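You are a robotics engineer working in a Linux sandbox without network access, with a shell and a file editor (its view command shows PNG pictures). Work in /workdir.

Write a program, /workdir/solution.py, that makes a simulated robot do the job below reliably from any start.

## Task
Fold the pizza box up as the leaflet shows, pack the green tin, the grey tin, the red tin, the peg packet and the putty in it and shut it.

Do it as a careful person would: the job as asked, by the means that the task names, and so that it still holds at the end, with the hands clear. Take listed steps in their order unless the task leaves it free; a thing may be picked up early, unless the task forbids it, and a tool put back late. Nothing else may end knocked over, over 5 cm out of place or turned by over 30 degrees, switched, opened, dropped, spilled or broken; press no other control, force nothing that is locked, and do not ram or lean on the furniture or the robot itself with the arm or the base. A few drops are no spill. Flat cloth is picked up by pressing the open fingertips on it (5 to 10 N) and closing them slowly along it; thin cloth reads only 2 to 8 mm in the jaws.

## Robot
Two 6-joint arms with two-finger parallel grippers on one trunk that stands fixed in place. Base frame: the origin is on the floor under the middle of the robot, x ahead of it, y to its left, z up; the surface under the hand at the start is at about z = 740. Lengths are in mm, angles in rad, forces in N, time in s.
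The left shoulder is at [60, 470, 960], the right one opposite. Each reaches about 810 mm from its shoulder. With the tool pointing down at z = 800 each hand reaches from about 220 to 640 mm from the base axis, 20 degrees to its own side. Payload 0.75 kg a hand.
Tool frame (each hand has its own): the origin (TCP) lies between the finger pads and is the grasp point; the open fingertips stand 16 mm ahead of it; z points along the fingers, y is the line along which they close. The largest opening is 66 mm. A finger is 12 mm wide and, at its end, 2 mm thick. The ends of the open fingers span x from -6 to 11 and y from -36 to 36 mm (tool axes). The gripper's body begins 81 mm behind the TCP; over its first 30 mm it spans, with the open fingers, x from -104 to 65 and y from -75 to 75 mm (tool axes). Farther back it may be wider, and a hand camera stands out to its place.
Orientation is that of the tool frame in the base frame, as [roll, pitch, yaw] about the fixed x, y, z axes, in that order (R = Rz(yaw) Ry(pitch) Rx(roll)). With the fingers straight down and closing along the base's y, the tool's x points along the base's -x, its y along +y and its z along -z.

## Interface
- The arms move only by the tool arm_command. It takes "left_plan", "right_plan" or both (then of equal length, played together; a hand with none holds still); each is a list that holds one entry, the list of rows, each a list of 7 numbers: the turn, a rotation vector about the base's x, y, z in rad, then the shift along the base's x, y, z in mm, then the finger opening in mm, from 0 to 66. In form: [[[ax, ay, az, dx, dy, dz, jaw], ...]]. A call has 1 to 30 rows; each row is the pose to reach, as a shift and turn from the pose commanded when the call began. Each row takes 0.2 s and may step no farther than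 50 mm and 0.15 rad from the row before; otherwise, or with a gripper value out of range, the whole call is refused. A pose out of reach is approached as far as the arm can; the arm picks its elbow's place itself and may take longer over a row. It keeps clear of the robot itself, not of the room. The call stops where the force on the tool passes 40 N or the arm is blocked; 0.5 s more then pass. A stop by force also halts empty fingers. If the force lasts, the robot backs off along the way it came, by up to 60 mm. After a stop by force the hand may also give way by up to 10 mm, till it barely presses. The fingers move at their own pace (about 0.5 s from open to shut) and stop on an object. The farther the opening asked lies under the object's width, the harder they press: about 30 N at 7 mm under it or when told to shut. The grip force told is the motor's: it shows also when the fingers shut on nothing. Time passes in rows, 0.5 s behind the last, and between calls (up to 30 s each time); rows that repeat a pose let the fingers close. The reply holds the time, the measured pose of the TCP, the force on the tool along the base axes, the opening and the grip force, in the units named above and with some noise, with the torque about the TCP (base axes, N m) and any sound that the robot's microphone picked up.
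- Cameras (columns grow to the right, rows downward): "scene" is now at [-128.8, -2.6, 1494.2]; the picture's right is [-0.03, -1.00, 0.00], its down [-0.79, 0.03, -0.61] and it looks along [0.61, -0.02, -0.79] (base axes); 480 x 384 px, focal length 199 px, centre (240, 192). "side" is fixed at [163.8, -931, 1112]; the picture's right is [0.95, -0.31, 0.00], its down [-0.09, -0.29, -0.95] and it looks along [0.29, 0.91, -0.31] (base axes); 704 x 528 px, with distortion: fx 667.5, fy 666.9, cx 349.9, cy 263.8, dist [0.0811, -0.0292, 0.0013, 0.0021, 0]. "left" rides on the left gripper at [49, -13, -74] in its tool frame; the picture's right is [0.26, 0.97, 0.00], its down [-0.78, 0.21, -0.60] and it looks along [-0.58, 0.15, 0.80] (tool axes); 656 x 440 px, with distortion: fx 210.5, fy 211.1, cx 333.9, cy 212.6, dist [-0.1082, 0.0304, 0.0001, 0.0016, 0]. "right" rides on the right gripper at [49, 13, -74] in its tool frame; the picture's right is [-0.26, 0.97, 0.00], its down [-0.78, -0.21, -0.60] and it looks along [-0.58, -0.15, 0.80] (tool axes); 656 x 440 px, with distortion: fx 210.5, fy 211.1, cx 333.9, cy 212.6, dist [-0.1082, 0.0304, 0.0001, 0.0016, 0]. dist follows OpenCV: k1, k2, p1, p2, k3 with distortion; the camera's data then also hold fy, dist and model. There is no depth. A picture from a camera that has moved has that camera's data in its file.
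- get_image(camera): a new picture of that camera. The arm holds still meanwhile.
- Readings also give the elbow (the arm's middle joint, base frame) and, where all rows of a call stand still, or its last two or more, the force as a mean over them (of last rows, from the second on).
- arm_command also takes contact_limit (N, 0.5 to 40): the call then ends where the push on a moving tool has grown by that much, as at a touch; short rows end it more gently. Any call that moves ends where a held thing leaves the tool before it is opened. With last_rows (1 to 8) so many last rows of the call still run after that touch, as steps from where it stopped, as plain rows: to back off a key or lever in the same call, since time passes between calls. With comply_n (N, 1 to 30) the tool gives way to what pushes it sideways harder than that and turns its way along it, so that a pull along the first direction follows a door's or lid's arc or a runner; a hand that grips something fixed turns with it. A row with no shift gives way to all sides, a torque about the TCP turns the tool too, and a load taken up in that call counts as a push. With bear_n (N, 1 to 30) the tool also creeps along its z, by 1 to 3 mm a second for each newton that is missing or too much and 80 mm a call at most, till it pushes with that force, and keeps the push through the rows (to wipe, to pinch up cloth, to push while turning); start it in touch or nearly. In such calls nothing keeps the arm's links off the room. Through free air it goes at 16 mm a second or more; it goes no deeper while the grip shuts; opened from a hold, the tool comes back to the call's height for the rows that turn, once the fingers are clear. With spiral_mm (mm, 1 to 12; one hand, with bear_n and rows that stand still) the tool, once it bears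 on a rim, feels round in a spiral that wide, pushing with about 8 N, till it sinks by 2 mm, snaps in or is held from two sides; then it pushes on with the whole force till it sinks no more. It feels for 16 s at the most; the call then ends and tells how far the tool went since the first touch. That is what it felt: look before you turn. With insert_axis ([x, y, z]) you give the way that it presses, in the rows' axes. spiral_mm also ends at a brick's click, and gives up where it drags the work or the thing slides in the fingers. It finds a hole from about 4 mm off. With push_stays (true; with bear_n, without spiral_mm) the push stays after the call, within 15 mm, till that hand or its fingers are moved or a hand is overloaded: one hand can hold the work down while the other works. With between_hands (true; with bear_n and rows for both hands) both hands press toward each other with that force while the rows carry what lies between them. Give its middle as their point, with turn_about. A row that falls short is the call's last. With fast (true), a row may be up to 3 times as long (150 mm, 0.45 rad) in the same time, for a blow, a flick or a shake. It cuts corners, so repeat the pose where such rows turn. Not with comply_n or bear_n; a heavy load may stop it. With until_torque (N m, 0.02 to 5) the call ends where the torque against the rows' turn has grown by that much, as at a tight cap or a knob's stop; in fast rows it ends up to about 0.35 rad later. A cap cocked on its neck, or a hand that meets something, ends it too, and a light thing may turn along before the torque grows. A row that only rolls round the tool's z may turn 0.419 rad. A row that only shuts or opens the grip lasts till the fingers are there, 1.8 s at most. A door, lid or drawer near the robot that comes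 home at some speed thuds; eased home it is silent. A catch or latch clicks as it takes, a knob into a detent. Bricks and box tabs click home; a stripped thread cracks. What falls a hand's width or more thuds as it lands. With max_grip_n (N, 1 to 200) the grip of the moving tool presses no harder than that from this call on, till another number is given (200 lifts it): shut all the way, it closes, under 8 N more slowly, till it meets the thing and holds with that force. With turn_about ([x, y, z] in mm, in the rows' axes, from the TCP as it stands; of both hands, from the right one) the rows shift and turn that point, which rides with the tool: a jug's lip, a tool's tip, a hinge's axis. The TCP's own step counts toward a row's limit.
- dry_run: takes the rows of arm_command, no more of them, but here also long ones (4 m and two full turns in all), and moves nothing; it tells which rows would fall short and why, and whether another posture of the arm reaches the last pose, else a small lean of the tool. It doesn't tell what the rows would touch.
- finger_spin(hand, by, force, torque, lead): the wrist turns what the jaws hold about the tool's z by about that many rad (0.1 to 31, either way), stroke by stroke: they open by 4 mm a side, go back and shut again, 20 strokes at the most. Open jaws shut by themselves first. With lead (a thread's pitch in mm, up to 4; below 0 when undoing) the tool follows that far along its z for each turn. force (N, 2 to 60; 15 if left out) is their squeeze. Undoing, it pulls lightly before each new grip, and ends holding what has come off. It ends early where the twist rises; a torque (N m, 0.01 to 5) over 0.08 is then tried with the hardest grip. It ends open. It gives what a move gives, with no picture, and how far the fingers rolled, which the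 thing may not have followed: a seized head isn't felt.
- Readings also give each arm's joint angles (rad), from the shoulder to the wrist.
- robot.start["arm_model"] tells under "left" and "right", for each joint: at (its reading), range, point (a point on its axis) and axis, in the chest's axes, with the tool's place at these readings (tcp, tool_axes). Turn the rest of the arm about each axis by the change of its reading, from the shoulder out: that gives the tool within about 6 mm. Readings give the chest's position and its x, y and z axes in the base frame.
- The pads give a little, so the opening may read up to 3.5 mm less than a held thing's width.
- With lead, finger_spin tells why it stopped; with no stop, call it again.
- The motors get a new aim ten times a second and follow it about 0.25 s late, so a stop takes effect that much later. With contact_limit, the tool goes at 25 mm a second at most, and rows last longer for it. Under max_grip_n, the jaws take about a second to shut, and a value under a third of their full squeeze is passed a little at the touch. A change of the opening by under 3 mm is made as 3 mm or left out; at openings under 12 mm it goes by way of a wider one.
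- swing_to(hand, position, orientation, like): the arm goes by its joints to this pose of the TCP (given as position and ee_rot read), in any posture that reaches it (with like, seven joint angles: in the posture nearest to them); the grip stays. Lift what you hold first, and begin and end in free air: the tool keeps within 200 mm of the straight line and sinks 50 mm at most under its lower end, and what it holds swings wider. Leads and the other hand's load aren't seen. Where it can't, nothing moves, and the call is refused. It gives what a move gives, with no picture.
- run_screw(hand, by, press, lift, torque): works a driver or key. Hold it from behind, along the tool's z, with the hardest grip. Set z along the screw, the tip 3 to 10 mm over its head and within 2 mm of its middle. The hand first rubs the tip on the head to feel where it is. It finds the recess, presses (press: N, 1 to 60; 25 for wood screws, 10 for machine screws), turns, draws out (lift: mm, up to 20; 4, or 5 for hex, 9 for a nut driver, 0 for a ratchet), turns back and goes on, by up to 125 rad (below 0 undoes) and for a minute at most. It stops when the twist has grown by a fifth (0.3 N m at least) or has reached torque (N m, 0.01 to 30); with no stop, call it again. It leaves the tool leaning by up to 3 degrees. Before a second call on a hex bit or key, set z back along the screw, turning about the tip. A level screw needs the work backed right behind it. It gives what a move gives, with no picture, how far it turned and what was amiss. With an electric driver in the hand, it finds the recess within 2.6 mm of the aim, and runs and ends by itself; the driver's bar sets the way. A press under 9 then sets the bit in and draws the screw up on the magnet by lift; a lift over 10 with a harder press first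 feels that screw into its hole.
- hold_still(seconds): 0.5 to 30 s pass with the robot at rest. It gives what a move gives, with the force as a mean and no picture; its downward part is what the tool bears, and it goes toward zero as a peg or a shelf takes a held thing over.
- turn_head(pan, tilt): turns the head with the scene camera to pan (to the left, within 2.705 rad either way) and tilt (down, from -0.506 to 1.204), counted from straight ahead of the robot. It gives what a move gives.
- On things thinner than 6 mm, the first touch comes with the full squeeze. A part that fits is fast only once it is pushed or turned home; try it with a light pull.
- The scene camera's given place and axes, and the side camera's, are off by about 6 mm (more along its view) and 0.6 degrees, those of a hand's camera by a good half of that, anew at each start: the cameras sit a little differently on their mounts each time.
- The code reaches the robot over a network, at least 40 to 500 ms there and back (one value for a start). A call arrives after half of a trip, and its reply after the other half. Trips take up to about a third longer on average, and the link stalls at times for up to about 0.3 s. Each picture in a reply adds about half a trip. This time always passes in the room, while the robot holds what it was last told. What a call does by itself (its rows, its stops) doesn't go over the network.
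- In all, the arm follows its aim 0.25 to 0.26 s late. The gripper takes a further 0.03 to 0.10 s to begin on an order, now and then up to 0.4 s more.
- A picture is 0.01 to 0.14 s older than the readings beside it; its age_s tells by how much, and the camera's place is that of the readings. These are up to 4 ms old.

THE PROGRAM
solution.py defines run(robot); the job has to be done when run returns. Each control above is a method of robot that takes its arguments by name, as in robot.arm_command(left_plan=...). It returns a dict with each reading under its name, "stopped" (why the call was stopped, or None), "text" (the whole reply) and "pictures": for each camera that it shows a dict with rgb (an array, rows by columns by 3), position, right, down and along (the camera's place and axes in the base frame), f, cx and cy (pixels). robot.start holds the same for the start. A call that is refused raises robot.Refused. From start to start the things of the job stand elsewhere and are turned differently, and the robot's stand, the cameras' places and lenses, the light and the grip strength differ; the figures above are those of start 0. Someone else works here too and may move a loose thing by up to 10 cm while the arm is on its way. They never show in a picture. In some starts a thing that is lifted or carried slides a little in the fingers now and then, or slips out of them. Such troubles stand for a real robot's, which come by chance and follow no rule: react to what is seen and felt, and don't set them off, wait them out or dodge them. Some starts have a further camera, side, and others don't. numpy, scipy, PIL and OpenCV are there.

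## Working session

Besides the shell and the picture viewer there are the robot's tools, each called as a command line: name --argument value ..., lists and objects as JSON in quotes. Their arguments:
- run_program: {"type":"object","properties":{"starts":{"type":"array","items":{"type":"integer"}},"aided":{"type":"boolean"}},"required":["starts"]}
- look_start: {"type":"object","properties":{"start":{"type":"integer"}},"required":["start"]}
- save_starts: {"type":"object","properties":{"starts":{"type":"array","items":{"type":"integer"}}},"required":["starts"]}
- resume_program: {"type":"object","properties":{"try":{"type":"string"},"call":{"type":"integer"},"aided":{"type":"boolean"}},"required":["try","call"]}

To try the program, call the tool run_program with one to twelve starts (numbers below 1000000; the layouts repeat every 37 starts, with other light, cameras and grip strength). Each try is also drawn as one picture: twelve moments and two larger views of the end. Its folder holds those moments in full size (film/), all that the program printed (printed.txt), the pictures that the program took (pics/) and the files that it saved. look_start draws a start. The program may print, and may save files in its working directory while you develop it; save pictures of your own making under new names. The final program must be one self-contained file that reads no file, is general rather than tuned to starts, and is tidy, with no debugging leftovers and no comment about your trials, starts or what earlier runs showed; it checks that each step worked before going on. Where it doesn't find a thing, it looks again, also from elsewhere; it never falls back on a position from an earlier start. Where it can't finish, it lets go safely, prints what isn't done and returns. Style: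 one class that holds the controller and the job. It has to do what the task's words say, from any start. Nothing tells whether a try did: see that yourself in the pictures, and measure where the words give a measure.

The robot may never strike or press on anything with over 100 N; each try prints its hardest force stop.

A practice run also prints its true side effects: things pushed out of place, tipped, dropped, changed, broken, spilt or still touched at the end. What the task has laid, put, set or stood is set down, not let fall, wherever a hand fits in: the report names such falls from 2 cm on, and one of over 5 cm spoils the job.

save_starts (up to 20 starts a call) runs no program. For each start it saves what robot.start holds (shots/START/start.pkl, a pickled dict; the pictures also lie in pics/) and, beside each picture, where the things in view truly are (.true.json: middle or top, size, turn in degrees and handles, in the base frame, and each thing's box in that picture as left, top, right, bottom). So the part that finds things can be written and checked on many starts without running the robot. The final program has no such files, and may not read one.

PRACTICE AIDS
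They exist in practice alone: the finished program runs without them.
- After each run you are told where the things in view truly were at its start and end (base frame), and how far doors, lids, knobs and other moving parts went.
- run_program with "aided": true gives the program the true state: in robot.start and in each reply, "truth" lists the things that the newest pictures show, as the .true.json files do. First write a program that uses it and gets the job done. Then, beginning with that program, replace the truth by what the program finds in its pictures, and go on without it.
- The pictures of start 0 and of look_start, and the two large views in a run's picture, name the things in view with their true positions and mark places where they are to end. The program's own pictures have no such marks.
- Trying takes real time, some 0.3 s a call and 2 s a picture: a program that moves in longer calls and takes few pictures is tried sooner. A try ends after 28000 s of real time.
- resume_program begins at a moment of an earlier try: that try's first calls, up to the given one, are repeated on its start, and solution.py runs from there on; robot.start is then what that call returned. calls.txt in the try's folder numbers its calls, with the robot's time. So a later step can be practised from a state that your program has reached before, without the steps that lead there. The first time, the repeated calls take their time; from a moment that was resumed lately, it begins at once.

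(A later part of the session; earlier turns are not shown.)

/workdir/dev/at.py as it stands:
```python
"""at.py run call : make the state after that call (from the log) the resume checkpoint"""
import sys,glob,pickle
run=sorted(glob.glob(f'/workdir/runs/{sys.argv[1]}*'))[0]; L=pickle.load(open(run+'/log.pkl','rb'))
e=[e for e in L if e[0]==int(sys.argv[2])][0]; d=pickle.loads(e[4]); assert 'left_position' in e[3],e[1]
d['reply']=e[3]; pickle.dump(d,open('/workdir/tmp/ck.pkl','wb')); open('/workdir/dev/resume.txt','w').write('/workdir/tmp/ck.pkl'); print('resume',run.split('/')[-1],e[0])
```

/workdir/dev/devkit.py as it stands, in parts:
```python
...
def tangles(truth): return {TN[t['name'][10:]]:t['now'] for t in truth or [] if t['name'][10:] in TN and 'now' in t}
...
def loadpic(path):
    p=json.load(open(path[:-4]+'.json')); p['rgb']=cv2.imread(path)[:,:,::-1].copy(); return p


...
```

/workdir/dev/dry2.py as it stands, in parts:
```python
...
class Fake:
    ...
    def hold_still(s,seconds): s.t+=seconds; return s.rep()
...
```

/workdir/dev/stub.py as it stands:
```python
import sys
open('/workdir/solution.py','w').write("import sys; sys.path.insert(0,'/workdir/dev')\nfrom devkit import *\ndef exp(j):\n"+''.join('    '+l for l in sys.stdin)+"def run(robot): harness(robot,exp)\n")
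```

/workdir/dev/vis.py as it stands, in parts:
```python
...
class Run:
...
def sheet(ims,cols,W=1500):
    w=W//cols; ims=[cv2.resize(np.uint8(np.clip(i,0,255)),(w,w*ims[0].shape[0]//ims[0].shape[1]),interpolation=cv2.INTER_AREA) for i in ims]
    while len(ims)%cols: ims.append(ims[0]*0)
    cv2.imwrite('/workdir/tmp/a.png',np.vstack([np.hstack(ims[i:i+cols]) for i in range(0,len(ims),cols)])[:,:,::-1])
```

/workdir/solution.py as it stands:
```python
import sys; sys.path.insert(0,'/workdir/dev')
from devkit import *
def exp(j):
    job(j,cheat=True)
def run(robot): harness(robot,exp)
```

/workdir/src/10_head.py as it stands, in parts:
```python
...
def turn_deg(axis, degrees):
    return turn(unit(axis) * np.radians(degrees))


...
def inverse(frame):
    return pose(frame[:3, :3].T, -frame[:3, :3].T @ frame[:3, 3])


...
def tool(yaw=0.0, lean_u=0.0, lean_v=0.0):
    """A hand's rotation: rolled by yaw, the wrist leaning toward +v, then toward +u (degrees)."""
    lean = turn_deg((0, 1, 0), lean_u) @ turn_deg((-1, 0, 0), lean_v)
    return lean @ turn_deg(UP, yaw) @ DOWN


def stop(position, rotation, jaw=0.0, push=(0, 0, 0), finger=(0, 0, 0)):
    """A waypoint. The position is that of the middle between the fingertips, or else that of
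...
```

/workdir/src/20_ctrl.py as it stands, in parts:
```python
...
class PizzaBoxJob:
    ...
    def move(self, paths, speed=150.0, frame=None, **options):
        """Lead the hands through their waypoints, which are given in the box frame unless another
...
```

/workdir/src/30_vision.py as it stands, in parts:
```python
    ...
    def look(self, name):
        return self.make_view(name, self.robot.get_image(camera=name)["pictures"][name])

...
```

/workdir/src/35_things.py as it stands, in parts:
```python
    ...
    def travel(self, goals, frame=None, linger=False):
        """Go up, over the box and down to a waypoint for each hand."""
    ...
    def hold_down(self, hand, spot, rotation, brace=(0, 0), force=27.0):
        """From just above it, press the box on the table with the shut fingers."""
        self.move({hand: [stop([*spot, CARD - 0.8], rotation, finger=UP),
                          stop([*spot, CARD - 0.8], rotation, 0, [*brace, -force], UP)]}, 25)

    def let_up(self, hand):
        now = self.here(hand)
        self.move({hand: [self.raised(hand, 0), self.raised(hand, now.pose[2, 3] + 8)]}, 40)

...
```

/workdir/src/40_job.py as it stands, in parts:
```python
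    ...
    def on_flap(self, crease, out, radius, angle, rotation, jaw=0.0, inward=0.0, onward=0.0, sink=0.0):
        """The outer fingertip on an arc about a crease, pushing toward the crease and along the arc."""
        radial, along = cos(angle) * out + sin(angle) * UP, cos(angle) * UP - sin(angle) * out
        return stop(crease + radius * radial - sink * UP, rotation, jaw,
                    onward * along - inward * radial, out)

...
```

```bash
cd /workdir && for s in 12 16; do echo "=== $s"; grep -v -E "spot|glance" runs/052_start$s/out.txt | cut -c1-200 | sed -n '/STEP 2/,/STEP 7/p'; done
```

```text
=== 12
== STEP 2 the far side
[92] met 1.5 R [114.4 -12.6   6.4] e[ 1.5 -1.6  1.1] g66 f[12  1  8] | box=395 -15 741 y-1 t0
[93] lifted R [74.2  1.3 26.4] e[-26.7  12.3 -10.8] g66 f[10  8 -4] | FS=8 box=393 -15 741 y-2 t0
[95] met 0.9 R [113.8 -12.5   6.3] e[ 0.9 -1.5  1.1] g66 f[ 8 -1  7] |
[96] lifted R [ 97.9 -12.1  34.5] e[-3.  -1.1 -2.7] g66 f[17  9 -2] | FS=41
[98] met 1.2 R [114.1 -11.8   6.4] e[ 1.2 -0.8  1.1] g66 f[6 0 8] | FS=17
[99] 75 R [ 69.2 -10.6  43.4] e[-4.4  0.5 -5.1] g66 f[12  8 -6] | FS=77
[101] 135 L [-27.2  22.9   4.9] e[-1.7 -0.4  0.5] g0 f[-2 -4 28] R [ 45.  -15.1  32.8] e[ 2.7 -2.   0.9] g37 f[6 2 8] | FBE=-13 FFE=-13 FS=141
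[106] fit 0.96 [398.2 -11.4  -2.2] err [-0.5  0.  -0.4] FS=85(84)
CHECKPOINT 2 call 107 t 246.2 real 368
== STEP 3 the near side
[110] met 0.2 R [-113.1  -10.6    7. ] e[-0.2  0.4  1.8] g66 f[-7  1 -2] | FFE=-1.1 FS=84
[111] lifted R [-77.1 -19.6  38.6] e[23.8 -8.6  1.4] g66 f[ 0 -1 -3] | NS=2.9 box=394 -14 741 y-2 t0
[113] met -1.0 R [-111.9  -11.     7.4] e[1.  0.  2.1] g66 f[-9 -2  1] | NS=3.0
[114] lifted R [-104.5  -10.6   32.2] e[-3.6  0.4 -5.1] g66 f[-7  1 -6] | NS=32 box=395 -14 741 y-2 t0
[116] met -2.3 R [-110.6  -11.6    7.2] e[ 2.3 -0.6  2. ] g66 f[-8 -2  0] | NS=11
[117] 75 R [-81.5  -9.8  44.1] e[-7.9  1.3 -4.3] g66 f[-8 -5  1] | NS=66
[119] 135 L [27.6 24.1  4.9] e[2.1 0.8 0.4] g0 f[ 8 -4 27] R [-44.5 -10.1  33.3] e[-2.3  3.   1.4] g37 f[-10  -5   8] | NBE=-11 NFE=-11 NS=140 box=394 -14 741 y-1 t0
[124] fit 0.94 [398.6  -9.8  -1.4] err [-0.2  0.7 -0.6] NS=84(83)
CHECKPOINT 3 call 125 t 305.9 real 439
== STEP 4 the far front ear
[128] pinch far front ear L [104.1 130.6  34.3] e[ 0.1  2.6 -1.7] g2 f[ 0 -1  6] | FBE=-1.1 FFE=-15 FS=87 NBE=-1.2 NS=83 box=394 -13 741 y-1 t0
[130] pinch far front ear L [72.7 56.9 35.1] e[-3.9 -5.1 -0.9] g2 f[-9  7  1] | FFE=149 FS=90 box=395 -13 741 y-2 t0
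[136] fit 0.94 [400.8  -8.7  -1.8] err [ 0.1 -0.2  0. ] FFE=85(89)
CHECKPOINT 4 call 137 t 346.3 real 494
== STEP 5 the near front ear
[141] pinch near front ear L [-102.3  127.7   36.8] e[ 1.7 -0.3  0.8] g2 f[ 1 -1  4] | FS=84 NFE=-15 NS=88 box=397 -11 741 y-2 t0
[143] pinch near front ear L [-73.5  61.7  37.8] e[ 3.2 -0.3  1.8] g2 f[-1  2  4] | FBE=-1.0 FFE=89 NBE=-1.1 NFE=150 NS=89
[149] fit 0.94 [402.1  -7.1  -1.8] err [-0.6  0.4  0. ] FFE=85(89) NFE=85(89)
CHECKPOINT 5 call 150 t 391.4 real 545
== STEP 6 the front wall
[153] met L [  4.6 186.5   2.9] e[-0.4 -0.3  0.6] g41 f[-3  7 -2] | NFE=89 NS=84 box=398 -10 741 y-2 t0
[155] under L [  5.5 186.3   3.2] e[ 0.5 -0.5  0.9] g41 f[-2  7 -2] |
[156] 90 L [  5.1  84.  111.7] e[0.1 1.8 1. ] g40 f[-4  6  0] | front=81 inner=7 top=8
[157] rest L [  5.2 191.7  70.7] e[0.2 1.1 0.5] g40 f[ 6 -4 -3] | front=38 inner=1.4 top=1.4
[159] pinch inner wall L [  4.7 164.4  57.2] e[-0.3 -0.8  1.1] g2 f[-3  4  5] | front=37 inner=3.4 top=3.0
[160] creased L [  5.5 126.1  77.3] e[ 0.5 -0.7  4.2] g2 f[-6  7  7] | front=52 inner=34 top=15
[161] up L [ 5.3 93.3 89.1] e[0.3 3.  0.5] g2 f[-7 12  2] | front=86 inner=13 top=4.0
[162] over 15 L [ 6.3 70.5 88.2] e[1.3 0.8 1.2] g30 f[ 5 -8 -1] | FFE=90 NFE=90 front=90 inner=17 top=5
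[163] over 35 L [ 6.6 60.5 84.9] e[1.6 1.2 1.7] g30 f[ 5 -5  0] | FFE=97 NFE=97 NS=83 front=91 inner=27 top=13
[164] over 60 L [ 6.5 50.  74.2] e[1.5 0.1 0.2] g30 f[ 3 -1  6] | FFE=103 NFE=102 front=92 inner=34 top=33
[165] over 85 L [ 6.4 46.4 64.7] e[1.4 0.4 3.1] g30 f[ 6 -6  4] | top=53
[166] open L [ 5.6 86.6 61.7] e[ 0.6 -3.1  0.8] g64 f[ 6 -9  1] | FFE=91 FS=85 NFE=92 NS=84 front=87 inner=31 top=63
[167] pliers L [ 1.9 83.6 11. ] e[-3.1 -2.4 -3. ] g39 f[ 1 -2  2] | FFE=90 FS=89 NFE=90 NS=89 front=89 inner=61 top=90
[168] squeezed L [ 2.7 92.7  9.6] e[-2.3  6.7 -4.4] g9 f[-4  5 10] | FS=88 box=398 -11 741 y-2 t0 front=90 inner=111 top=69
[169] squeezed L [ 2.7 92.7  9.5] e[-2.3  0.7 -3.5] g9 f[-7 10  4] | front=91 inner=109 top=71
[170] squeezed L [ 3.2 94.1  9.1] e[-1.8  2.1 -3.9] g12 f[-10  14   4] | FS=89 inner=105 top=75
[177] fit 0.92 [403.   -8.8  -2.4] err [-0.7 -1.3 -0.6] FFE=86(90) NFE=86(90) inner=95(102) top=85(77) front=94(90)
Trouble with the front wall: the tabs of the front wall haven't clicked home
[183] met L [  3.5 173.7   5.8] e[ -1.5 -13.1   3.5] g40 f[ 2 -2 -4] | box=399 -11 741 y-2 t0 front=90 inner=102 top=77
[185] under L [  1.1 173.8   4.9] e[ -3.9 -13.    2.6] g40 f[ 0  1 -2] |
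[186] 90 L [  2.5  78.9 111.4] e[-2.5 -3.3  0.7] g40 f[-6  5  0] |
[187] rest L [  5.8 191.1  68.3] e[ 0.8  0.5 -1.8] g40 f[ 5 -3 -4] |
[189] pinch inner wall L [  5.7 163.8  55. ] e[ 0.7 -1.3 -1.1] g0 f[-2  0  2] | NBE=-1.0
Trouble with the front wall: the inner wall isn't between the fingers
FAILED 6 the front wall
[193] end |
real 695
=== 16
== STEP 2 the far side
[132] met 0.6 R [113.5 -12.7   5.6] e[ 0.6 -1.7  0.4] g66 f[ 4 -2  8] | box=386 -17 741 y2 t0
[133] lifted R [77.2  4.1 33. ] e[-23.7  15.1  -4.3] g66 f[ 5  6 -2] | FS=11 box=385 -17 741 y2 t0
[135] met -0.6 R [112.4 -12.1   5.5] e[-0.6 -1.1  0.2] g66 f[8 0 7] |
[136] lifted R [ 97.3 -12.1  32.2] e[-3.6 -1.1 -5. ] g66 f[15  7 -4] | FS=43
[138] met 1.1 R [114.  -12.2   5.6] e[ 1.1 -1.1  0.4] g66 f[13  2  8] | FS=18
[139] 75 R [ 69.4 -10.6  41.9] e[-4.2  0.4 -6.5] g66 f[12  8 -7] | FS=78
[141] 135 L [-25.3  21.4   6.3] e[ 0.1 -1.9  1.8] g0 f[-1 -6 29] R [ 44.9 -15.8  32. ] e[ 2.6 -2.7  0.1] g36 f[10  3  6] | FBE=-16 FFE=-16 FS=142 box=385 -17 741 y1 t0
[146] fit 0.89 [392.5 -14.9   1.1] err [-0.5  0.1  0.7] FS=85(84) FFE=0(-3)
CHECKPOINT 2 call 147 t 319.9 real 442
== STEP 3 the near side
[150] met -0.5 R [-112.4  -11.     6. ] e[0.5 0.1 0.8] g65 f[-7 -3  0] | FFE=-2.6 FS=85
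[151] lifted R [-78.5 -19.5  38.4] e[22.4 -8.5  1.1] g63 f[ 0 -1 -4] | NS=4.6 box=386 -17 741 y2 t0
[153] met -1.3 R [-111.6  -11.     6.9] e[1.3 0.  1.7] g65 f[-7 -1 -1] | NS=5
[154] lifted R [-103.2  -10.9   32.4] e[-2.3  0.1 -4.8] g64 f[-6  2 -6] | NS=35
[156] met -3.1 R [-109.8  -12.     6.2] e[ 3.1 -1.   0.9] g65 f[-6 -1  0] | NS=13
[157] 75 R [-78.2 -11.6  44.4] e[-4.6 -0.6 -4. ] g64 f[-7 -4 -2] | NS=70
[159] 135 L [24.5 20.9  6.4] e[-0.9 -2.4  2. ] g0 f[ 8 -4 29] R [-43.3 -12.   32.3] e[-1.1  1.1  0.5] g37 f[-10  -4  10] | FS=84 NBE=-14 NFE=-14 NS=141
[164] fit 0.89 [392.9 -14.3   1.5] err [-0.1 -0.2  0. ] NS=85(84) FFE=0(-3)
CHECKPOINT 3 call 165 t 377.3 real 514
== STEP 4 the far front ear
[168] pinch far front ear L [102.8 128.6  31. ] e[-0.8  0.6 -5. ] g2 f[ 4 -4  3] | FBE=-2.5 FFE=-15 FS=89 NBE=-1.3 NS=84 box=386 -16 741 y2 t0
[170] pinch far front ear L [72.7 60.8 32. ] e[-3.6 -1.2 -4. ] g2 f[-6  6 -1] | FBE=-2.4 FFE=149 FS=90 box=386 -15 742 y2 t0
[176] fit 0.91 [392.4 -13.7   2.1] err [-0.5  0.3  0.7] 
CHECKPOINT 4 call 177 t 416.7 real 569
== STEP 5 the near front ear
[181] pinch near front ear L [-105.4  127.9   34.8] e[-1.8 -0.1 -1.2] g3 f[1 1 5] | FS=85 NFE=-15 NS=83 box=385 -16 741 y2 t0
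[183] pinch near front ear L [-74.3  60.7  36.4] e[ 2.  -1.3  0.4] g2 f[-2  3  0] | FFE=87 NFE=150 NS=88 box=385 -15 741 y2 t0
[189] fit 0.89 [392.8 -13.1   2.1] err [-0.1 -0.1  0.7] NFE=85(89)
CHECKPOINT 5 call 190 t 460.3 real 620
== STEP 6 the front wall
[193] met L [  5.  186.    4.6] e[ 0.  -0.8  2.3] g41 f[-2  6 -2] | NFE=89 NS=84
[195] under L [  4.1 186.    3.9] e[-0.9 -0.8  1.6] g41 f[ 1  5 -3] | NBE=-1.2
[196] 90 L [  5.5  80.9 113.2] e[ 0.5 -1.3  2.5] g40 f[-5  7  2] | front=65 inner=13 top=34
[197] rest L [  5.3 189.   70. ] e[ 0.3 -1.6 -0.1] g40 f[ 6 -3 -4] | front=28 inner=1.1 top=14
[199] pinch inner wall L [  3.9 166.1  56.1] e[-1.1  0.9 -0.1] g2 f[-5  6  4] | front=32 inner=-0 top=13
[200] creased L [  4.6 125.9  76.5] e[-0.4 -0.9  3.4] g2 f[-5  8  6] | front=46 inner=13 top=42
[201] up L [ 4.6 93.  90.4] e[-0.4  2.7  1.7] g2 f[-8 12  4] | FFE=89 front=83 inner=0 top=20
[202] over 15 L [ 4.4 68.1 88.9] e[-0.6 -1.5  1.9] g30 f[ 6 -8  0] | front=88 inner=3.3 top=24
[203] over 35 L [ 4.3 57.9 85.8] e[-0.7 -1.5  2.6] g30 f[ 6 -6  0] | FFE=92 NFE=92 front=91 inner=7 top=33
[204] over 60 L [ 4.2 49.  77.4] e[-0.8 -1.   3.3] g30 f[ 3 -2  4] | FFE=95 FS=84 NFE=95 inner=12 top=50
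[205] over 85 L [ 4.2 44.3 65.4] e[-0.8 -1.7  3.7] g30 f[ 3 -4  4] | FFE=98 FS=85 NFE=98 NS=85 inner=19 top=66
[206] open L [ 4.1 85.1 62. ] e[-0.9 -4.7  1.1] g64 f[ 6 -9 -1] | FFE=92 FS=87 NFE=92 NS=87 front=88 inner=14 top=78
[207] pliers L [ 2.  82.8 12.8] e[-3.  -3.2 -1.2] g39 f[ 2 -4  4] | FFE=90 FS=90 NFE=90 NS=90 front=89 inner=54 top=97
[208] squeezed L [ 3.1 91.7 11.6] e[-1.9  5.7 -2.4] g9 f[-3  4 13] | FS=89 NS=89 box=386 -16 741 y2 t0 front=90 inner=111 top=69
[209] squeezed L [ 2.9 92.  11.6] e[-2.1 -0.  -1.4] g9 f[-6  8  6] | inner=109 top=71
  ** call 210 heard click, click
[210] squeezed L [ 3.2 93.4 11. ] e[-1.8  1.4 -2. ] g12 f[-11  14   4] | front=91 inner=101 top=80
[216] fit 0.89 [393.7 -15.5   1.6] err [-0.3 -1.5  0.1] front=93(90) FFE=86(90) top=85(80) inner=95(99) NFE=86(90)
CHECKPOINT 6 call 217 t 522.9 real 711
== STEP 7 the far back ear
```

```bash
cd /workdir && cp -r src tmp/src_ctx6_start && echo /workdir/runs/052_start1/ck_2.pkl > dev/resume.txt && python3 dev/stub.py <<'E'
s=-1; self=j
out = np.array([s, 0.0, 0.0])
crease = np.array([s * SIDE_U, -20.0, 0.0])
holder, lifter = tool(-90, -10 * s, 28), turn_deg(UP, -8 * s) @ tool(90, 6 * s, -32)
spot = (-25 * s, 28)
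def arc(radius, angle, inward=0.0, onward=0.0, sink=1.0, jaw=OPEN):
    return self.on_flap(crease, out, radius, angle, lifter, jaw, inward, onward, sink)
def rep(tag):
    T=inverse(j.box())@j.tip('right'); R=T[:3,:3]
    side=np.sign(R[:,1]@out); c=T[:3,3]+R@(np.clip(-60*R[2,0],-TIP_HALF,TIP_HALF),side*j.gap('right')/2,0)
    a=tangles(j.robot.truth).get('near side',np.nan); d=c-crease-(0,0,1.4)
    j.dbg(f"{tag} corner {c} r {d@out*cos(a)+d[2]*sin(a):.1f} t {d[2]*cos(a)-d@out*sin(a):.2f} a {a:.1f}",'right')
self.travel({"left": stop([*spot, 10], holder, finger=UP), "right": arc(62, 0, sink=-8)})
self.hold_down("left", spot, holder, (4 * s, 0), 28)
rep('above')
for args in ((62,0,0,-2),(53,0,3,-2.5),(53,0,7,-2.5),(53,0,7,-8),(52,0,14,-8),(52,0,14,-1),(52,3,14,1),(52,6,14,2.5),(52,10,14,4)):
    self.move({"right":[arc(*args)]},20); rep(str(args))
    if args[0]==62: j.look('scene'); j.look('right')
for k in range(3):
    j.reply=j.robot.hold_still(seconds=2); rep('wait')
for args in ((52,13,14,5),(52,16,14,6),(52,20,14,7),(52,24,13,6),(52,29,12,5)):
    self.move({"right":[arc(*args)]},20); rep(str(args))
E
```

```text
(no output)
```

resume_program --try "052_start1" --call 111 --aided true

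```text
start 1: the program ran to its end; ended at 264 s after 21 calls; force stops 0; side effects: pz box is still touched; picture: runs/053_start1/film.png
truly, at the start (base frame, mm): pizza box middle [308.0, 9.0, 741.0], turned 180.0 degrees; green tin middle [674.0, 145.0, 752.0], turned -70.0 degrees; pizza box inside top [308.0, 7.0, 743.0], turned 180.0 degrees; grey tin middle [573.0, 90.0, 752.0], turned 92.0 degrees; red tin middle [562.0, -20.0, 752.0], turned -136.0 degrees; peg packet middle [550.0, -162.0, 749.0], turned 4.0 degrees; putty middle [532.0, -234.0, 750.0], turned -14.0 degrees; pizza box left front ear middle [426.0, 132.0, 741.0], turned to -0.0 degrees (shut 90.0, open 0.0); pizza box wall top middle [308.0, 162.0, 741.0], turned to -0.0 degrees (shut 90.0, open 0.0); pizza box front wall middle [308.0, 132.0, 741.0], turned to -0.0 degrees (shut 90.0, open 0.0); pizza box inner wall middle [308.0, 192.0, 741.0], turned to -0.0 degrees (shut 90.0, open 0.0); pizza box left lid wing middle [416.0, -236.0, 741.0], turned to 0.0 degrees (shut 90.0, open 0.0); pizza box left side middle [426.0, 9.0, 741.0], turned to 0.0 degrees (shut 90.0, open 0.0); small gun middle [395.0, 346.0, 747.0], turned -90.0 degrees; small gun middle [345.0, 346.0, 747.0], turned -90.0 degrees; pizza box lid middle [308.0, -232.0, 741.0], turned to 0.0 degrees (shut 90.0, open 0.0)
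truly, at the end (base frame, mm): pizza box middle [390.0, -16.0, 741.0], turned -179.0 degrees; green tin middle [674.0, 145.0, 752.0], turned -70.0 degrees; pizza box inside top [390.0, -18.0, 743.0], turned -179.0 degrees; grey tin middle [573.0, 90.0, 752.0], turned 92.0 degrees; red tin middle [576.0, -279.0, 752.0], turned -166.0 degrees; peg packet middle [573.0, -190.0, 749.0], turned -89.0 degrees; putty middle [531.0, -372.0, 750.0], turned -120.0 degrees; pizza box left side middle [484.0, -15.0, 768.0], turned to 84.8 degrees (shut 90.0, open 0.0); pizza box right side middle [272.0, -18.0, 742.0], turned to 0.1 degrees (shut 90.0, open 0.0); pizza box front wall middle [388.0, 107.0, 741.0], turned to 0.0 degrees (shut 90.0, open 0.0); pizza box left front ear middle [485.0, 108.0, 768.0], turned to -5.9 degrees (shut 90.0, open 0.0); pizza box right back ear middle [274.0, -140.0, 742.0], turned to 0.0 degrees (shut 90.0, open 0.0); pizza box wall top middle [388.0, 137.0, 742.0], turned to 0.0 degrees (shut 90.0, open 0.0); pizza box back wall middle [392.0, -139.0, 741.0], turned to 0.1 degrees (shut 90.0, open 0.0); pizza box inner wall middle [388.0, 166.0, 742.0], turned to 0.0 degrees (shut 90.0, open 0.0); pizza box right front ear middle [270.0, 105.0, 742.0], turned to 0.0 degrees (shut 90.0, open 0.0)
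truly, parts that move: pizza box left front ear turns from 90 (shut) to 0 (open) degrees: -0 at the start, -17.7 to -0 on the way, -5.9 at the end; pizza box wall top turns from 90 (shut) to 0 (open) degrees: -0 at the start, -0 to -0 on the way, 0 at the end; pizza box front wall turns from 90 (shut) to 0 (open) degrees: -0 at the start, -0 to -0 on the way, 0 at the end; pizza box inner wall turns from 90 (shut) to 0 (open) degrees: -0 at the start, -0 to -0 on the way, 0 at the end; pizza box left lid wing turns from 90 (shut) to 0 (open) degrees: 0 at the start, 0 to 0.3 on the way, 0.2 at the end; pizza box left side turns from 90 (shut) to 0 (open) degrees: 0 at the start, 0 to 142.6 on the way, 84.8 at the end; pizza box lid turns from 90 (shut) to 0 (open) degrees: 0 at the start, 0 to 0 on the way, 0 at the end; pizza box right lid wing turns from 90 (shut) to 0 (open) degrees: 0 at the start, 0 to 0.3 on the way, 0.3 at the end
```

```bash
cd /workdir && ./o | cut -c1-200
```

```text
== /workdir/runs/053_start1
[113] above corner [-154.6  -20.     7.4] r 63.1 t 5.80 a 0.2 R [-124.2  -11.2   13.6] e[-2.3 -0.2 -0.6] g64 f[-2 -3  3] | FFE=-6 FS=85 box=389 -17 741 y0 t0
[114] (62, 0, 0, -2) corner [-154.7  -20.5    0.5] r 63.2 t -1.10 a 0.2 R [-124.2  -11.5    6.7] e[-2.3 -0.5  1.4] g64 f[-4 -9 12] |
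[117] (53, 0, 3, -2.5) corner [-149.8  -17.9    0.4] r 58.3 t -1.25 a 0.2 R [-119.1   -8.8    6.3] e[-6.2  2.3  1. ] g64 f[-7 -5  6] |
[118] (53, 0, 7, -2.5) corner [-144.4  -18.1    0.7] r 52.9 t -1.10 a 0.4 R [-113.3   -9.2    7. ] e[-0.3  1.8  1.8] g65 f[-9 -1  0] |
[119] (53, 0, 7, -8) corner [-144.3  -18.2    0.5] r 52.8 t -0.88 a -0.0 R [-113.4   -9.6    6.6] e[-0.5  1.4  1.3] g64 f[-7 -2 13] |
[120] (52, 0, 14, -8) corner [-144.2  -18.     0.3] r 52.7 t -1.21 a 0.1 R [-112.8   -9.3    6.5] e[-0.9  1.7  1.3] g66 f[-15   2   1] |
[121] (52, 0, 14, -1) corner [-143.8  -17.8    0.5] r 52.2 t -1.17 a 0.3 R [-112.3   -8.7    7. ] e[-0.4  2.3  1.8] g66 f[-14  -3  -1] | box=389 -16 741 y0 t0
[122] (52, 3, 14, 1) corner [-143.5  -17.9    0.7] r 52.0 t -1.14 a 0.5 R [-112.1   -9.2    7. ] e[-0.2  1.9 -1. ] g66 f[-14   2  -4] | NS=1 box=389 -16 741 y1 t0
[123] (52, 6, 14, 2.5) corner [-143.1  -18.4    2.6] r 51.6 t -1.19 a 2.7 R [-111.5   -9.6    9. ] e[ 0.1  1.4 -1.7] g66 f[-14   1  -5] | NS=2.7 box=390 -16 741 y1 t0
[124] (52, 10, 14, 4) corner [-142.9  -18.2    4.4] r 51.5 t -1.13 a 4.6 R [-111.3   -9.4   10.7] e[-0.2  1.6 -3.5] g66 f[-12   1  -6] | NS=4.6
[125] wait corner [-142.5  -18.4    4.9] r 51.1 t -1.09 a 5.2 R [-110.9   -9.7   11.3] e[ 0.2  1.4 -2.9] g66 f[-14   1  -6] | NS=5
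[126] wait corner [-142.3  -18.5    5.7] r 51.0 t -0.89 a 5.8 R [-110.7   -9.7   12.1] e[ 0.4  1.3 -2.2] g66 f[-13   0  -6] | NS=6
[127] wait corner [-142.1  -18.5    6.2] r 50.8 t -0.82 a 6.3 R [-110.5   -9.7   12.5] e[ 0.6  1.3 -1.7] g66 f[-14   0  -6] |
[128] (52, 13, 14, 5) corner [-142.2  -18.2    7.7] r 51.1 t -0.99 a 8.2 R [-110.7   -9.4   14.1] e[-0.1  1.6 -2.8] g66 f[-15   1  -7] | NS=8
[129] (52, 16, 14, 6) corner [-141.5  -18.3   11.3] r 51.0 t -0.93 a 12.2 R [-110.2   -9.5   17.6] e[-0.3  1.5 -2. ] g66 f[-14   1  -7] | NS=12
[130] (52, 20, 14, 7) corner [-140.8  -18.    13.6] r 50.7 t -0.48 a 14.4 R [-109.2   -9.    19.8] e[-0.4  2.  -3.2] g66 f[-13   0  -5] | NS=14
[131] (52, 24, 13, 6) corner [-94.7 -28.6  26. ] r 3.2 t 24.57 a 0.1 R [-63.9 -22.7  33.6] e[ 43.5 -11.7   7.2] g64 f[ 2  1 -4] | FBE=-6 NS=0
[132] (52, 29, 12, 5) corner [-97.8 -26.9  28.5] r 6.4 t 27.08 a 0.1 R [-67.1 -20.8  36. ] e[38.3 -9.8  5.5] g64 f[ 1  0 -4] |
real 38
```

```bash
cd /workdir && python3 dev/stub.py <<'E'
s=-1; self=j
out = np.array([s, 0.0, 0.0])
crease = np.array([s * SIDE_U, -20.0, 0.0])
holder, lifter = tool(-90, -10 * s, 28), turn_deg(UP, -8 * s) @ tool(90, 6 * s, -32)
spot = (-25 * s, 28)
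def arc(radius, angle, inward=0.0, onward=0.0, sink=1.0, jaw=OPEN):
    return self.on_flap(crease, out, radius, angle, lifter, jaw, inward, onward, sink)
def rep(tag):
    T=inverse(j.box())@j.tip('right'); R=T[:3,:3]
    side=np.sign(R[:,1]@out); c=T[:3,3]+R@(np.clip(-60*R[2,0],-TIP_HALF,TIP_HALF),side*j.gap('right')/2,0)
    a=tangles(j.robot.truth).get('near side',np.nan); d=c-crease-(0,0,1.4)
    j.dbg(f"{tag} corner {c} r {d@out*cos(a)+d[2]*sin(a):.1f} t {d[2]*cos(a)-d@out*sin(a):.2f} a {a:.1f}",'right','left')
self.travel({"left": stop([*spot, 10], holder, finger=UP), "right": arc(62, 0, sink=-8)})
self.hold_down("left", spot, holder, (10 * s, 0), 28)
self.move({"right":[arc(62, 0, 0, -2), arc(53, 0, 3, -2.5), arc(53, 0, 7, -2.5)]},20); rep('met')
for args in ((52,0,22,-1),(51,10,22,4),(51,15,22,6),(51,20,22,7),(51,24,22,7),(51,29,21,7),(51,34,20,7)):
    self.move({"right":[arc(*args)]},40); rep(str(args))
E
```

```text
(no output)
```

resume_program --try "052_start1" --call 111 --aided true

```text
start 1: the program ran to its end; ended at 251 s after 10 calls; force stops 0; side effects: pz box is still touched; pz box right side is still touched; picture: runs/054_start1/film.png
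truly, at the start (base frame, mm): pizza box middle [308.0, 9.0, 741.0], turned 180.0 degrees; green tin middle [674.0, 145.0, 752.0], turned -70.0 degrees; pizza box inside top [308.0, 7.0, 743.0], turned 180.0 degrees; grey tin middle [573.0, 90.0, 752.0], turned 92.0 degrees; red tin middle [562.0, -20.0, 752.0], turned -136.0 degrees; peg packet middle [550.0, -162.0, 749.0], turned 4.0 degrees; putty middle [532.0, -234.0, 750.0], turned -14.0 degrees; pizza box left front ear middle [426.0, 132.0, 741.0], turned to -0.0 degrees (shut 90.0, open 0.0); pizza box wall top middle [308.0, 162.0, 741.0], turned to -0.0 degrees (shut 90.0, open 0.0); pizza box front wall middle [308.0, 132.0, 741.0], turned to -0.0 degrees (shut 90.0, open 0.0); pizza box inner wall middle [308.0, 192.0, 741.0], turned to -0.0 degrees (shut 90.0, open 0.0); pizza box left lid wing middle [416.0, -236.0, 741.0], turned to 0.0 degrees (shut 90.0, open 0.0); pizza box left side middle [426.0, 9.0, 741.0], turned to 0.0 degrees (shut 90.0, open 0.0); small gun middle [395.0, 346.0, 747.0], turned -90.0 degrees; small gun middle [345.0, 346.0, 747.0], turned -90.0 degrees; pizza box lid middle [308.0, -232.0, 741.0], turned to 0.0 degrees (shut 90.0, open 0.0)
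truly, at the end (base frame, mm): pizza box middle [391.0, -16.0, 741.0], turned -178.0 degrees; green tin middle [674.0, 145.0, 752.0], turned -70.0 degrees; pizza box inside top [391.0, -17.0, 743.0], turned -178.0 degrees; grey tin middle [573.0, 90.0, 752.0], turned 92.0 degrees; red tin middle [576.0, -279.0, 752.0], turned -166.0 degrees; peg packet middle [573.0, -190.0, 749.0], turned -89.0 degrees; putty middle [531.0, -372.0, 750.0], turned -120.0 degrees; pizza box right side middle [274.0, -19.0, 751.0], turned to 21.8 degrees (shut 90.0, open 0.0); pizza box left side middle [484.0, -13.0, 768.0], turned to 84.8 degrees (shut 90.0, open 0.0); pizza box front wall middle [387.0, 107.0, 741.0], turned to 0.0 degrees (shut 90.0, open 0.0); pizza box right back ear middle [278.0, -141.0, 751.0], turned to 0.1 degrees (shut 90.0, open 0.0); pizza box left front ear middle [484.0, 109.0, 768.0], turned to -5.9 degrees (shut 90.0, open 0.0); pizza box wall top middle [386.0, 137.0, 742.0], turned to 0.0 degrees (shut 90.0, open 0.0); pizza box right front ear middle [271.0, 104.0, 751.0], turned to 0.0 degrees (shut 90.0, open 0.0); pizza box back wall middle [394.0, -139.0, 741.0], turned to 0.1 degrees (shut 90.0, open 0.0); pizza box inner wall middle [386.0, 167.0, 742.0], turned to 0.0 degrees (shut 90.0, open 0.0)
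truly, parts that move: pizza box left front ear turns from 90 (shut) to 0 (open) degrees: -0 at the start, -5.9 to -0 on the way, -5.9 at the end; pizza box wall top turns from 90 (shut) to 0 (open) degrees: -0 at the start, -0 to -0 on the way, 0 at the end; pizza box front wall turns from 90 (shut) to 0 (open) degrees: -0 at the start, -0 to -0 on the way, 0 at the end; pizza box inner wall turns from 90 (shut) to 0 (open) degrees: -0 at the start, -0 to -0 on the way, 0 at the end; pizza box left lid wing turns from 90 (shut) to 0 (open) degrees: 0 at the start, 0 to 0.2 on the way, 0.2 at the end; pizza box left side turns from 90 (shut) to 0 (open) degrees: 0 at the start, 0 to 84.8 on the way, 84.8 at the end; pizza box lid turns from 90 (shut) to 0 (open) degrees: 0 at the start, 0 to 0 on the way, 0 at the end; pizza box right front ear turns from 90 (shut) to 0 (open) degrees: 0 at the start, 0 to 0 on the way, 0 at the end
```

```bash
cd /workdir && ./o | cut -c1-240
```

```text
== /workdir/runs/054_start1
[114] met corner [-144.9  -19.2    0.7] r 53.4 t -0.97 a 0.3 R [-113.9  -10.4    6.9] e[-1.   0.7  1.7] g65 f[-9 -1 -2] L [26.  21.5  5.8] e[ 0.6 -1.8  1.4] g0 f[13 -3 28] | FFE=-6 FS=85
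[115] (52, 0, 22, -1) corner [-144.5  -18.6    0.5] r 53.0 t -1.38 a 0.5 R [-113.1   -9.3    7.1] e[-1.2  1.7  1.9] g66 f[-22  -3   0] L [26.5 22.   5.7] e[ 1.  -1.3  1.3] g0 f[13 -3 28] | NS=1
[116] (51, 10, 22, 4) corner [-142.8  -19.7    3.2] r 51.4 t -1.08 a 3.2 R [-111.2  -11.     9.5] e[-1.1  0.  -4.6] g66 f[-22  -1  -5] L [27.5 22.5  5.4] e[ 2.1 -0.8  1. ] g0 f[14 -3 28] | NS=3.2 box=390 -16 741 y1 t0
[117] (51, 15, 22, 6) corner [-142.5  -19.9    7.5] r 51.4 t -1.04 a 8.0 R [-111.   -11.1   13.8] e[-1.8 -0.  -4.6] g66 f[-23  -3  -6] L [27.6 22.6  5.4] e[ 2.2 -0.7  1. ] g0 f[14 -3 28] | NS=8
[118] (51, 20, 22, 7) corner [-141.6  -20.    10.9] r 50.9 t -1.05 a 11.9 R [-110.   -11.    17.2] e[-2.2  0.  -5.5] g66 f[-23  -1  -5] L [27.7 22.6  5.4] e[ 2.3 -0.7  1. ] g0 f[13 -4 28] | NS=12
[119] (51, 24, 22, 7) corner [-140.8  -20.5   13.9] r 50.9 t -0.64 a 15.0 R [-109.2  -11.7   20.1] e[-2.7 -0.7 -5.8] g66 f[-21   1  -4] L [27.9 22.7  5.4] e[ 2.5 -0.6  1. ] g0 f[14 -4 29] | NS=15
[120] (51, 29, 21, 7) corner [-139.7  -21.    15.8] r 50.3 t -0.55 a 17.3 R [-108.1  -12.1   22.1] e[-3.6 -1.1 -7.8] g66 f[-21  -1  -5] L [27.9 22.7  5.5] e[ 2.5 -0.6  1.1] g0 f[14 -4 28] | NS=17 box=390 -16 741 y2 t0
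[121] (51, 34, 20, 7) corner [-138.3  -21.    19.8] r 50.3 t -0.17 a 21.7 R [-106.7  -12.1   26.1] e[-4.5 -1.  -7.7] g66 f[-20  -1  -3] L [27.9 22.8  5.5] e[ 2.5 -0.5  1.1] g0 f[13 -3 28] | NS=22 box=391 -16 741 y2 t0
real 15
```

```bash
cd /workdir && ./py - <<'E'
from vis import *
for nm,rng in (('052_start1',range(105,118)),('052_start16',range(143,156))):
    r=Run(nm)
    for n in rng:
        e=r.E[n]
        if 'right_finger_gap' in e[3]: print(nm,n,e[1],e[3]['right_finger_gap'],e[3]['right_grasp_force'],e[3]['right_position'],e[3]['right_wrist_force'])
r=Run('053_start1')
print(r.E[112][3]['text'][:600])
sheet([loadpic(f)['rgb'] for e,f in r.P.values()],2,1400)
E
```

```text
052_start1 105 hold_still 36.3 2.4 [430.9, -31.9, 781.5] [7.2, 1.7, 6.7]
052_start1 106 arm_command 35.5 0.1 [479.2, -31.1, 839.4] [5.3, 4.1, -2.9]
052_start1 107 arm_command 35.5 0.1 [480.8, -30.8, 842.0] [5.7, 4.2, -3.0]
052_start1 108 arm_command 63.6 0.0 [396.7, -301.9, 954.8] [5.2, 3.3, -0.3]
052_start1 111 hold_still 63.6 0.1 [396.5, -302.1, 954.8] [5.7, 2.8, 1.0]
052_start1 112 arm_command 63.6 0.0 [256.9, -29.2, 767.6] [-2.3, -2.8, 4.1]
052_start1 113 arm_command 63.6 0.1 [257.2, -28.7, 767.8] [-1.7, -3.1, 3.2]
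052_start1 114 arm_command 65.1 5.3 [268.8, -28.1, 761.2] [-7.3, -0.8, -0.7]
052_start1 115 arm_command 63.6 0.1 [305.9, -38.5, 790.3] [0.6, -0.2, -3.3]
052_start1 116 arm_command 63.6 0.0 [261.8, -29.4, 764.4] [1.2, 0.2, 2.8]
052_start1 117 arm_command 65.1 5.5 [269.2, -27.6, 761.2] [-8.8, -3.0, -0.9]
052_start16 143 arm_command 35.6 0.1 [486.4, -39.3, 851.2] [2.3, 1.8, -3.6]
052_start16 144 arm_command 63.4 0.1 [389.2, -302.0, 959.6] [6.5, 2.3, -0.5]
052_start16 147 hold_still 63.4 0.1 [389.0, -302.2, 959.5] [5.4, 3.1, -0.1]
052_start16 148 arm_command 63.4 0.0 [276.8, -42.0, 774.6] [-1.0, -1.0, 2.7]
052_start16 149 arm_command 63.4 0.1 [277.0, -41.9, 774.5] [-0.9, -1.6, 2.7]
052_start16 150 arm_command 65.0 5.0 [284.4, -42.8, 765.2] [-7.2, -3.0, -0.5]
052_start16 151 arm_command 63.4 0.1 [316.4, -51.4, 796.8] [0.3, -0.6, -3.6]
052_start16 152 arm_command 63.4 0.0 [273.3, -43.6, 768.1] [1.6, 0.6, 1.6]
052_start16 153 arm_command 65.0 4.7 [285.2, -42.8, 766.1] [-7.0, -1.0, -1.2]
052_start16 154 arm_command 64.4 2.9 [292.4, -43.0, 791.2] [-6.0, 2.5, -5.9]
052_start16 155 arm_command 63.4 0.0 [274.2, -43.1, 769.5] [1.6, 0.1, 2.4]
time: 239.2
left_position: [416.5, 12.4, 767.8]
left_ee_rot: [-2.932, 0.48, 1.66]
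left_wrist_force: [-5.6, 6.6, 2.9]
left_wrist_torque: [0.04, 0.08, 0.03]
left_finger_gap: 0.0
left_grasp_force: 26.0
left_joint angles: [0.75, 0.923, 0.0, 1.18, 0.613, 0.915, -1.134]
left_elbow: [260.9, 281.9, 1093.0]
right_position: [258.0, -29.8, 767.5]
right_ee_rot: [-3.026, 0.55, -1.292]
right_wrist_force: [-1.4, -4.0, 3.8]
right_wrist_torque: [-0.03, 0.09, 0.0]
right_finger_gap: 63.6
right_grasp_force: 0.0
right_joint angles: [1.023, 0.579, 0.0, 1.927, 1.105, 0.347, -1.801]
right_elbow: [171.9, -287.1, 1178.
```

View /workdir/tmp/a.png

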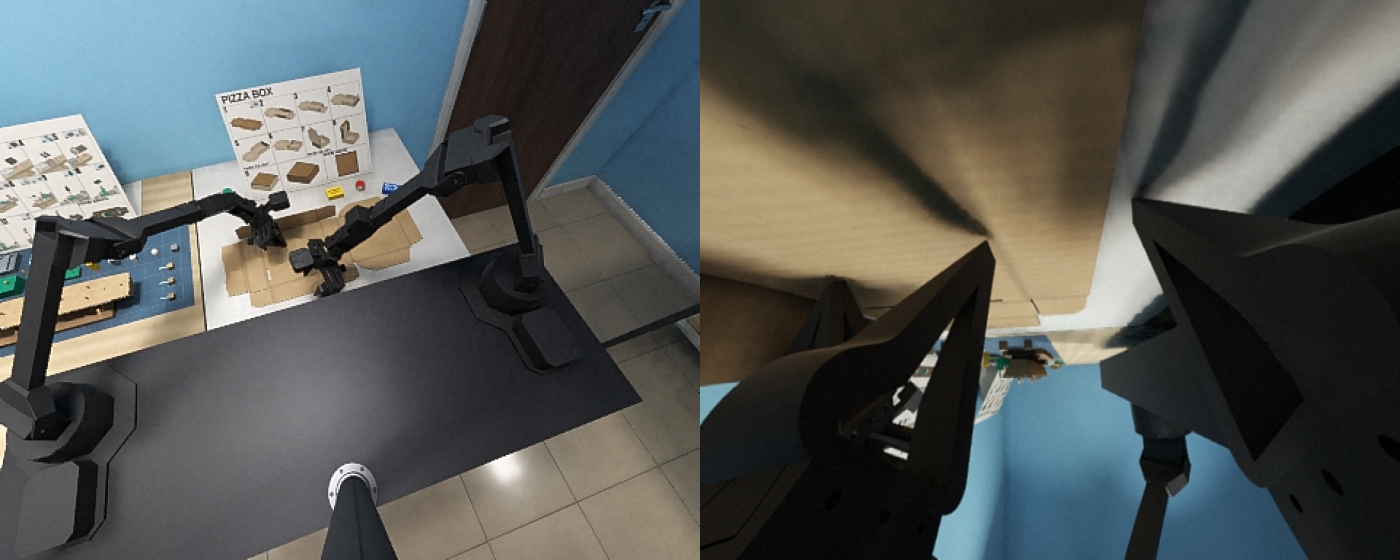

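```bash
cd /workdir && cut -c1-190 runs/052_start16/out.txt | sed -n '/STEP 7/,$p' | grep -v CHECKPOINT; grep -E "dragged|fit" runs/052_start7/out.txt | cut -c1-170 | head -12
```

```text
== STEP 7 the far back ear
[221] pinch far back ear R [ 101.1 -129.7   34.3] e[ 0.3 -1.7 -1.7] g2 f[5 2 2] | FBE=-14 front=90 inner=100
[223] pinch far back ear R [ 71.3 -61.   34.5] e[-2.1  1.  -1.5] g2 f[-10  -8   0] | FBE=149 FS=90 box=385 -17 742 y2 t0 top=81
[231] fit 0.90 [394.6 -17.2   1.7] err [-0.3 -1.2  0.3] front=94(90) FFE=86(90) NFE=86(90)
== STEP 8 the near back ear
[237] pinch near back ear R [-101.  -129.1   34.7] e[-0.7 -1.1 -1.3] g2 f[ 0 -1  4] | NBE=-14 box=387 -17 742 y2 t0 inner=99
[239] pinch near back ear R [-73.1 -59.3  35.8] e[-0.2  2.7 -0.2] g2 f[-3 -2  0] | NBE=150 back=-0.6 box=387 -18 742 y2 t0
[247] fit 0.89 [395.8 -18.5   1.6] err [-0.1 -1.4  0.2] front=92(90) FFE=86(90) NFE=86(90)
== STEP 9 the back wall
[251] tilted L [-1.6 94.6 12.9] e[-1.6 -0.1 -1.3] g8 f[ 6 -7 -4] | NS=90 box=389 -19 751 y2 t5 lid=-1.4
[252] tilted L [-1.2 96.  13.1] e[-1.2  0.4 -1.3] g8 f[ 6 -7 -4] | box=389 -17 757 y2 t9
[253] tilted L [-1.  97.7 13.2] e[-1.   1.  -1.3] g8 f[ 6 -7 -4] | box=389 -15 764 y2 t13
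[254] round R [   0.1 -341.    62.3] e[ 0.1  1.4 -0.4] g66 f[ 4 -2 -4] |
[257] down L [-2.4 95.3 14.5] e[-2.4  2.1  0.5] g36 f[-1  1  1] R [  -0.  -341.    62.7] e[-0.   1.4  0. ] g14 f[ 2 -1 -2] | box=390 -16 749 y3 t4 flap=0.9 inner=98 lid=3.9
[261] pinch flap R [  -0.4 -324.1  112.3] e[-0.4  0.3 -0.2] g2 f[ 4 -3  0] | FBE=88 NBE=89 back=15 box=391 -18 741 y2 t0 flap=-0 lid=14
[262] up R [  -0.5 -291.1  163.6] e[-0.5 -0.4 -0.6] g2 f[ 0 -1 -5] | back=29 box=391 -17 741 y2 t0 flap=-2.5
[263] up R [  -0.8 -244.   207.6] e[-0.8 -2.1 -1.3] g2 f[-1 -1 -5] | back=44 flap=-1.8
[264] up R [  -1.1 -183.2  239.7] e[-1.1  0.   0.2] g2 f[-8 -6  0] | back=59 flap=-2.4
[265] up R [  -2.4 -104.2  255.3] e[-2.4  1.2  0.7] g2 f[-6 -7 -2] | FBE=89 back=78 flap=-2.5 lid=13
[273] fit 0.83 [397.5 -15.    2.2] err [-0.5 -0.9 -0.3] front=94(90) lid=-4(-2) FFE=87(90) NFE=86(90) flap=-3(0)
== STEP 10 the far wing
[279] pinch far wing R [ 128.  -274.1   90.8] e[ 1.1  2.  -1.7] g2 f[-2 -1  1] | back=28 box=390 -16 741 y3 t0
[280] turned R [  50.3 -269.2  105.3] e[-0.1 -0.2 -1.9] g2 f[2 4 0] | FW=152 back=30 box=389 -17 741 y2 t0 flap=-18 lid=-4.7
[289] fit 0.87 [397.4 -16.5   1.4] err [ 0.5 -1.4  0. ] front=93(90) FFE=87(90) NFE=86(90) FW=92(89) flap=-7(-0)
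== STEP 11 the near wing
[294] pinch near wing R [-128.9 -274.5   94.3] e[-2.   0.5 -0.6] g2 f[2 1 1] | box=390 -18 741 y2 t0
[295] turned R [ -50.3 -267.4  109.4] e[0.  0.2 0. ] g3 f[-5  2  0] | NW=146 back=28 flap=-11 lid=-3.0
[304] fit 0.90 [397.1 -16.6   1.5] err [ 0.1 -1.6  0.1] front=93(90) FFE=87(90) NW=89(87) NFE=86(90) FW=92(89) flap=-9(-2)
== STEP 12 the flap
[309] pinch flap R [  -0.  -323.2  121. ] e[-0.  -1.6  1.1] g2 f[ 0 -1  4] | FBE=88 back=30 box=389 -17 741 y2 t0 flap=-0.9 lid=-1.9
[310] turned R [  -0.2 -288.5  120.3] e[-0.2  1.3 -1.3] g2 f[-3 -4  1] | FW=89 NS=89 NW=87 back=27 flap=118 lid=0
[318] fit 0.91 [397.4 -17.6   1.6] err [ 0.5 -1.5  0.2] front=94(90) FFE=87(90) NFE=86(90) FW=93(89) flap=84(70)
== STEP 13 packing the green tin
[319] plan green tin [605.2 126.2   0. ] left lean (-25, 0) w 33.0 to [396.7   8.4   5.3] cost 63 | box=389 -18 741 y2 t0 flap=70 lid=-0.9
[321] glance [604.  126.2   0. ] 1.11 err [-1.3  0.4  0. ] z 752 tilt 0 |
[323] took L [215.8 133.8   8.2] e[ 1.7 -2.   1.4] g31 f[-6  6  2] |
[325] set L [ 1.4 21.3 11.5] e[ 1.4 -0.5  3. ] g31 f[-5  7  6] |
[328] glance [399.2   8.4   5.3] 1.21 err [-0.  -2.5  0. ] z 755 tilt 0 |
== STEP 14 packing the grey tin
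[329] plan grey tin [ 579.  -281.2    0. ] right lean (-10, 0) w 33.0 to [342.7   6.9   2.1] cost 79 |
[331] glance [ 579.  -281.2    0. ] 0.80 err [0.7 0.6 0. ] z 752 tilt 0 | back=28
[333] took R [ 173.2 -266.9    5.1] e[-2.3  0.5 -0.3] g31 f[-6 -1  3] |
[335] set R [-58.6  25.4   7.6] e[-2.9 -1.   0.3] g31 f[-1 -2  7] |
[338] glance [338.9   6.9   2.1] 0.92 err [-2.2 -0.6  0. ] z 755 tilt 0 |
== STEP 15 packing the red tin
[339] plan red tin [524.  191.2   0. ] left lean (-10, 0) w 33.0 to [450.6   9.9   0. ] cost 52 |
[342] glance [524. 190.   0.] 0.77 err [-3.  -1.6  0. ] z 752 tilt 0 |
[344] took L [134.  202.7   5.8] e[-0.1 -1.3  0.4] g31 f[-1  1  4] |
[346] set L [55.1 26.3  8.9] e[-0.6  0.3  1.7] g31 f[-1  0  3] |
[349] glance [453.1  11.1   0. ] 1.27 err [ 0.9 -0.2  0. ] z 755 tilt 0 |
== STEP 16 packing the peg packet
[350] plan peg packet [ 575.2 -187.7    1.3] right lean (5, 0) w 36.0 to [380.6 -64.1   1.6] cost 72 |
[352] glance [ 587.  -252.4    1.4] 0.96 err [-0.6 -0.5  1.8] z 749 tilt 0 |
[352] plan peg packet [ 587.  -252.4    1.4] right lean (-10, 10) w 36.0 to [434.6 -62.6   2.1] cost 64 |
Trouble with packing the peg packet: row 1 steps farther than a row can; nothing moved
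[356] plan peg packet [ 587.  -252.4    1.4] right lean (-10, 10) w 36.0 to [434.6 -62.6   2.1] cost 64 |
[358] glance [ 587.5 -253.     1.4] 0.96 err [-0.1 -1.  -0.5] z 749 tilt 0 |
[360] missed R [ 169.9 -174.5    1.6] e[-13.2  67.8  -6.8] g0 f[-1  0  1] |
Trouble with packing the peg packet: the fingers missed the peg packet
FAILED 16 packing the peg packet
[364] end |
real 1162
[68] fit 0.97 [ 339.1 -112.5   15.8] err [-0.  -0.1  0. ] 
[70] dragged L [ 2.2 65.8  2.6] e[-5.4 -4.1  0.6] g0 f[ 3 -8  1] R [  63.7 -193.5    1.5] e[ 3.2 -6.8 -0.5] g0 f[-5 -5  6] | box=367 -48 742 y10 t0
[74] fit 0.97 [372.  -45.2  10.1] err [0.6 0.4 0.3] 
[76] dragged L [ 3.8 65.9  2.9] e[0.3 2.7 0.9] g0 f[-5  5  2] R [  56.8 -194.5    1.9] e[-2.1 -1.7 -0.1] g0 f[-1 -1  0] | box=378 -33 741 y8 t0
[80] fit 0.96 [382.4 -31.5   7.6] err [-0.   0.1 -0.1] 
[82] dragged L [-7.6 53.5  2.8] e[-9.7 -8.5  0.8] g0 f[-7  3  8] R [  61.6 -198.3    1.6] e[ 2.9 -4.4 -0.4] g0 f[ 7  2 -1] | box=384 -27 742 y5 t0
[86] fit 0.96 [389.8 -24.8   4.6] err [ 0.3 -0.1 -0.1] 
[88] dragged L [-4.8 57.7  2.7] e[-5.8 -3.6  0.7] g0 f[ 5 -8 -1] R [  61.8 -197.7    1.5] e[ 2.9 -3.5 -0.5] g0 f[8 3 0] | box=387 -21 742 y3 t0
[92] fit 0.98 [392.2 -18.7   2.6] err [-0.3  0.  -0.1] 
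[94] dragged L [-6.3 56.2  2.9] e[-6.8 -4.5  0.9] g0 f[ 3 -8  0] R [  62.2 -198.5    1.6] e[ 2.8 -3.9 -0.4] g0 f[ 6  1 -1] | box=388 -20 741 y2 t0
[98] fit 0.97 [393.  -17.    2.2] err [0.4 0.7 0.4] 
[107] fit 0.96 [393.  -17.    2.2] err [0.5 0.7 0.4] 
```

```bash
cd /workdir && python3 dev/at.py 052_start12 173 && python3 dev/stub.py <<'E'
self=j
def press(w,f=0,v=91.5): return stop((0,v,w),tool(-90,0,0),OPEN,(0,0,-f))
self.move({"left":[press(80),press(60)]},80); j.dbg('above','left')
for f in (0,6,12,18,24,30):
    self.move({"left":[press(55,f)]},30); j.dbg(f'press {f}','left')
j.reply=j.robot.hold_still(seconds=5); j.dbg('held','left')
self.let_up('left'); j.dbg('up','left')
j.reply=j.robot.hold_still(seconds=20); j.dbg('later','left',pics=['scene'])
E
```

```text
resume 052_start12 173
```

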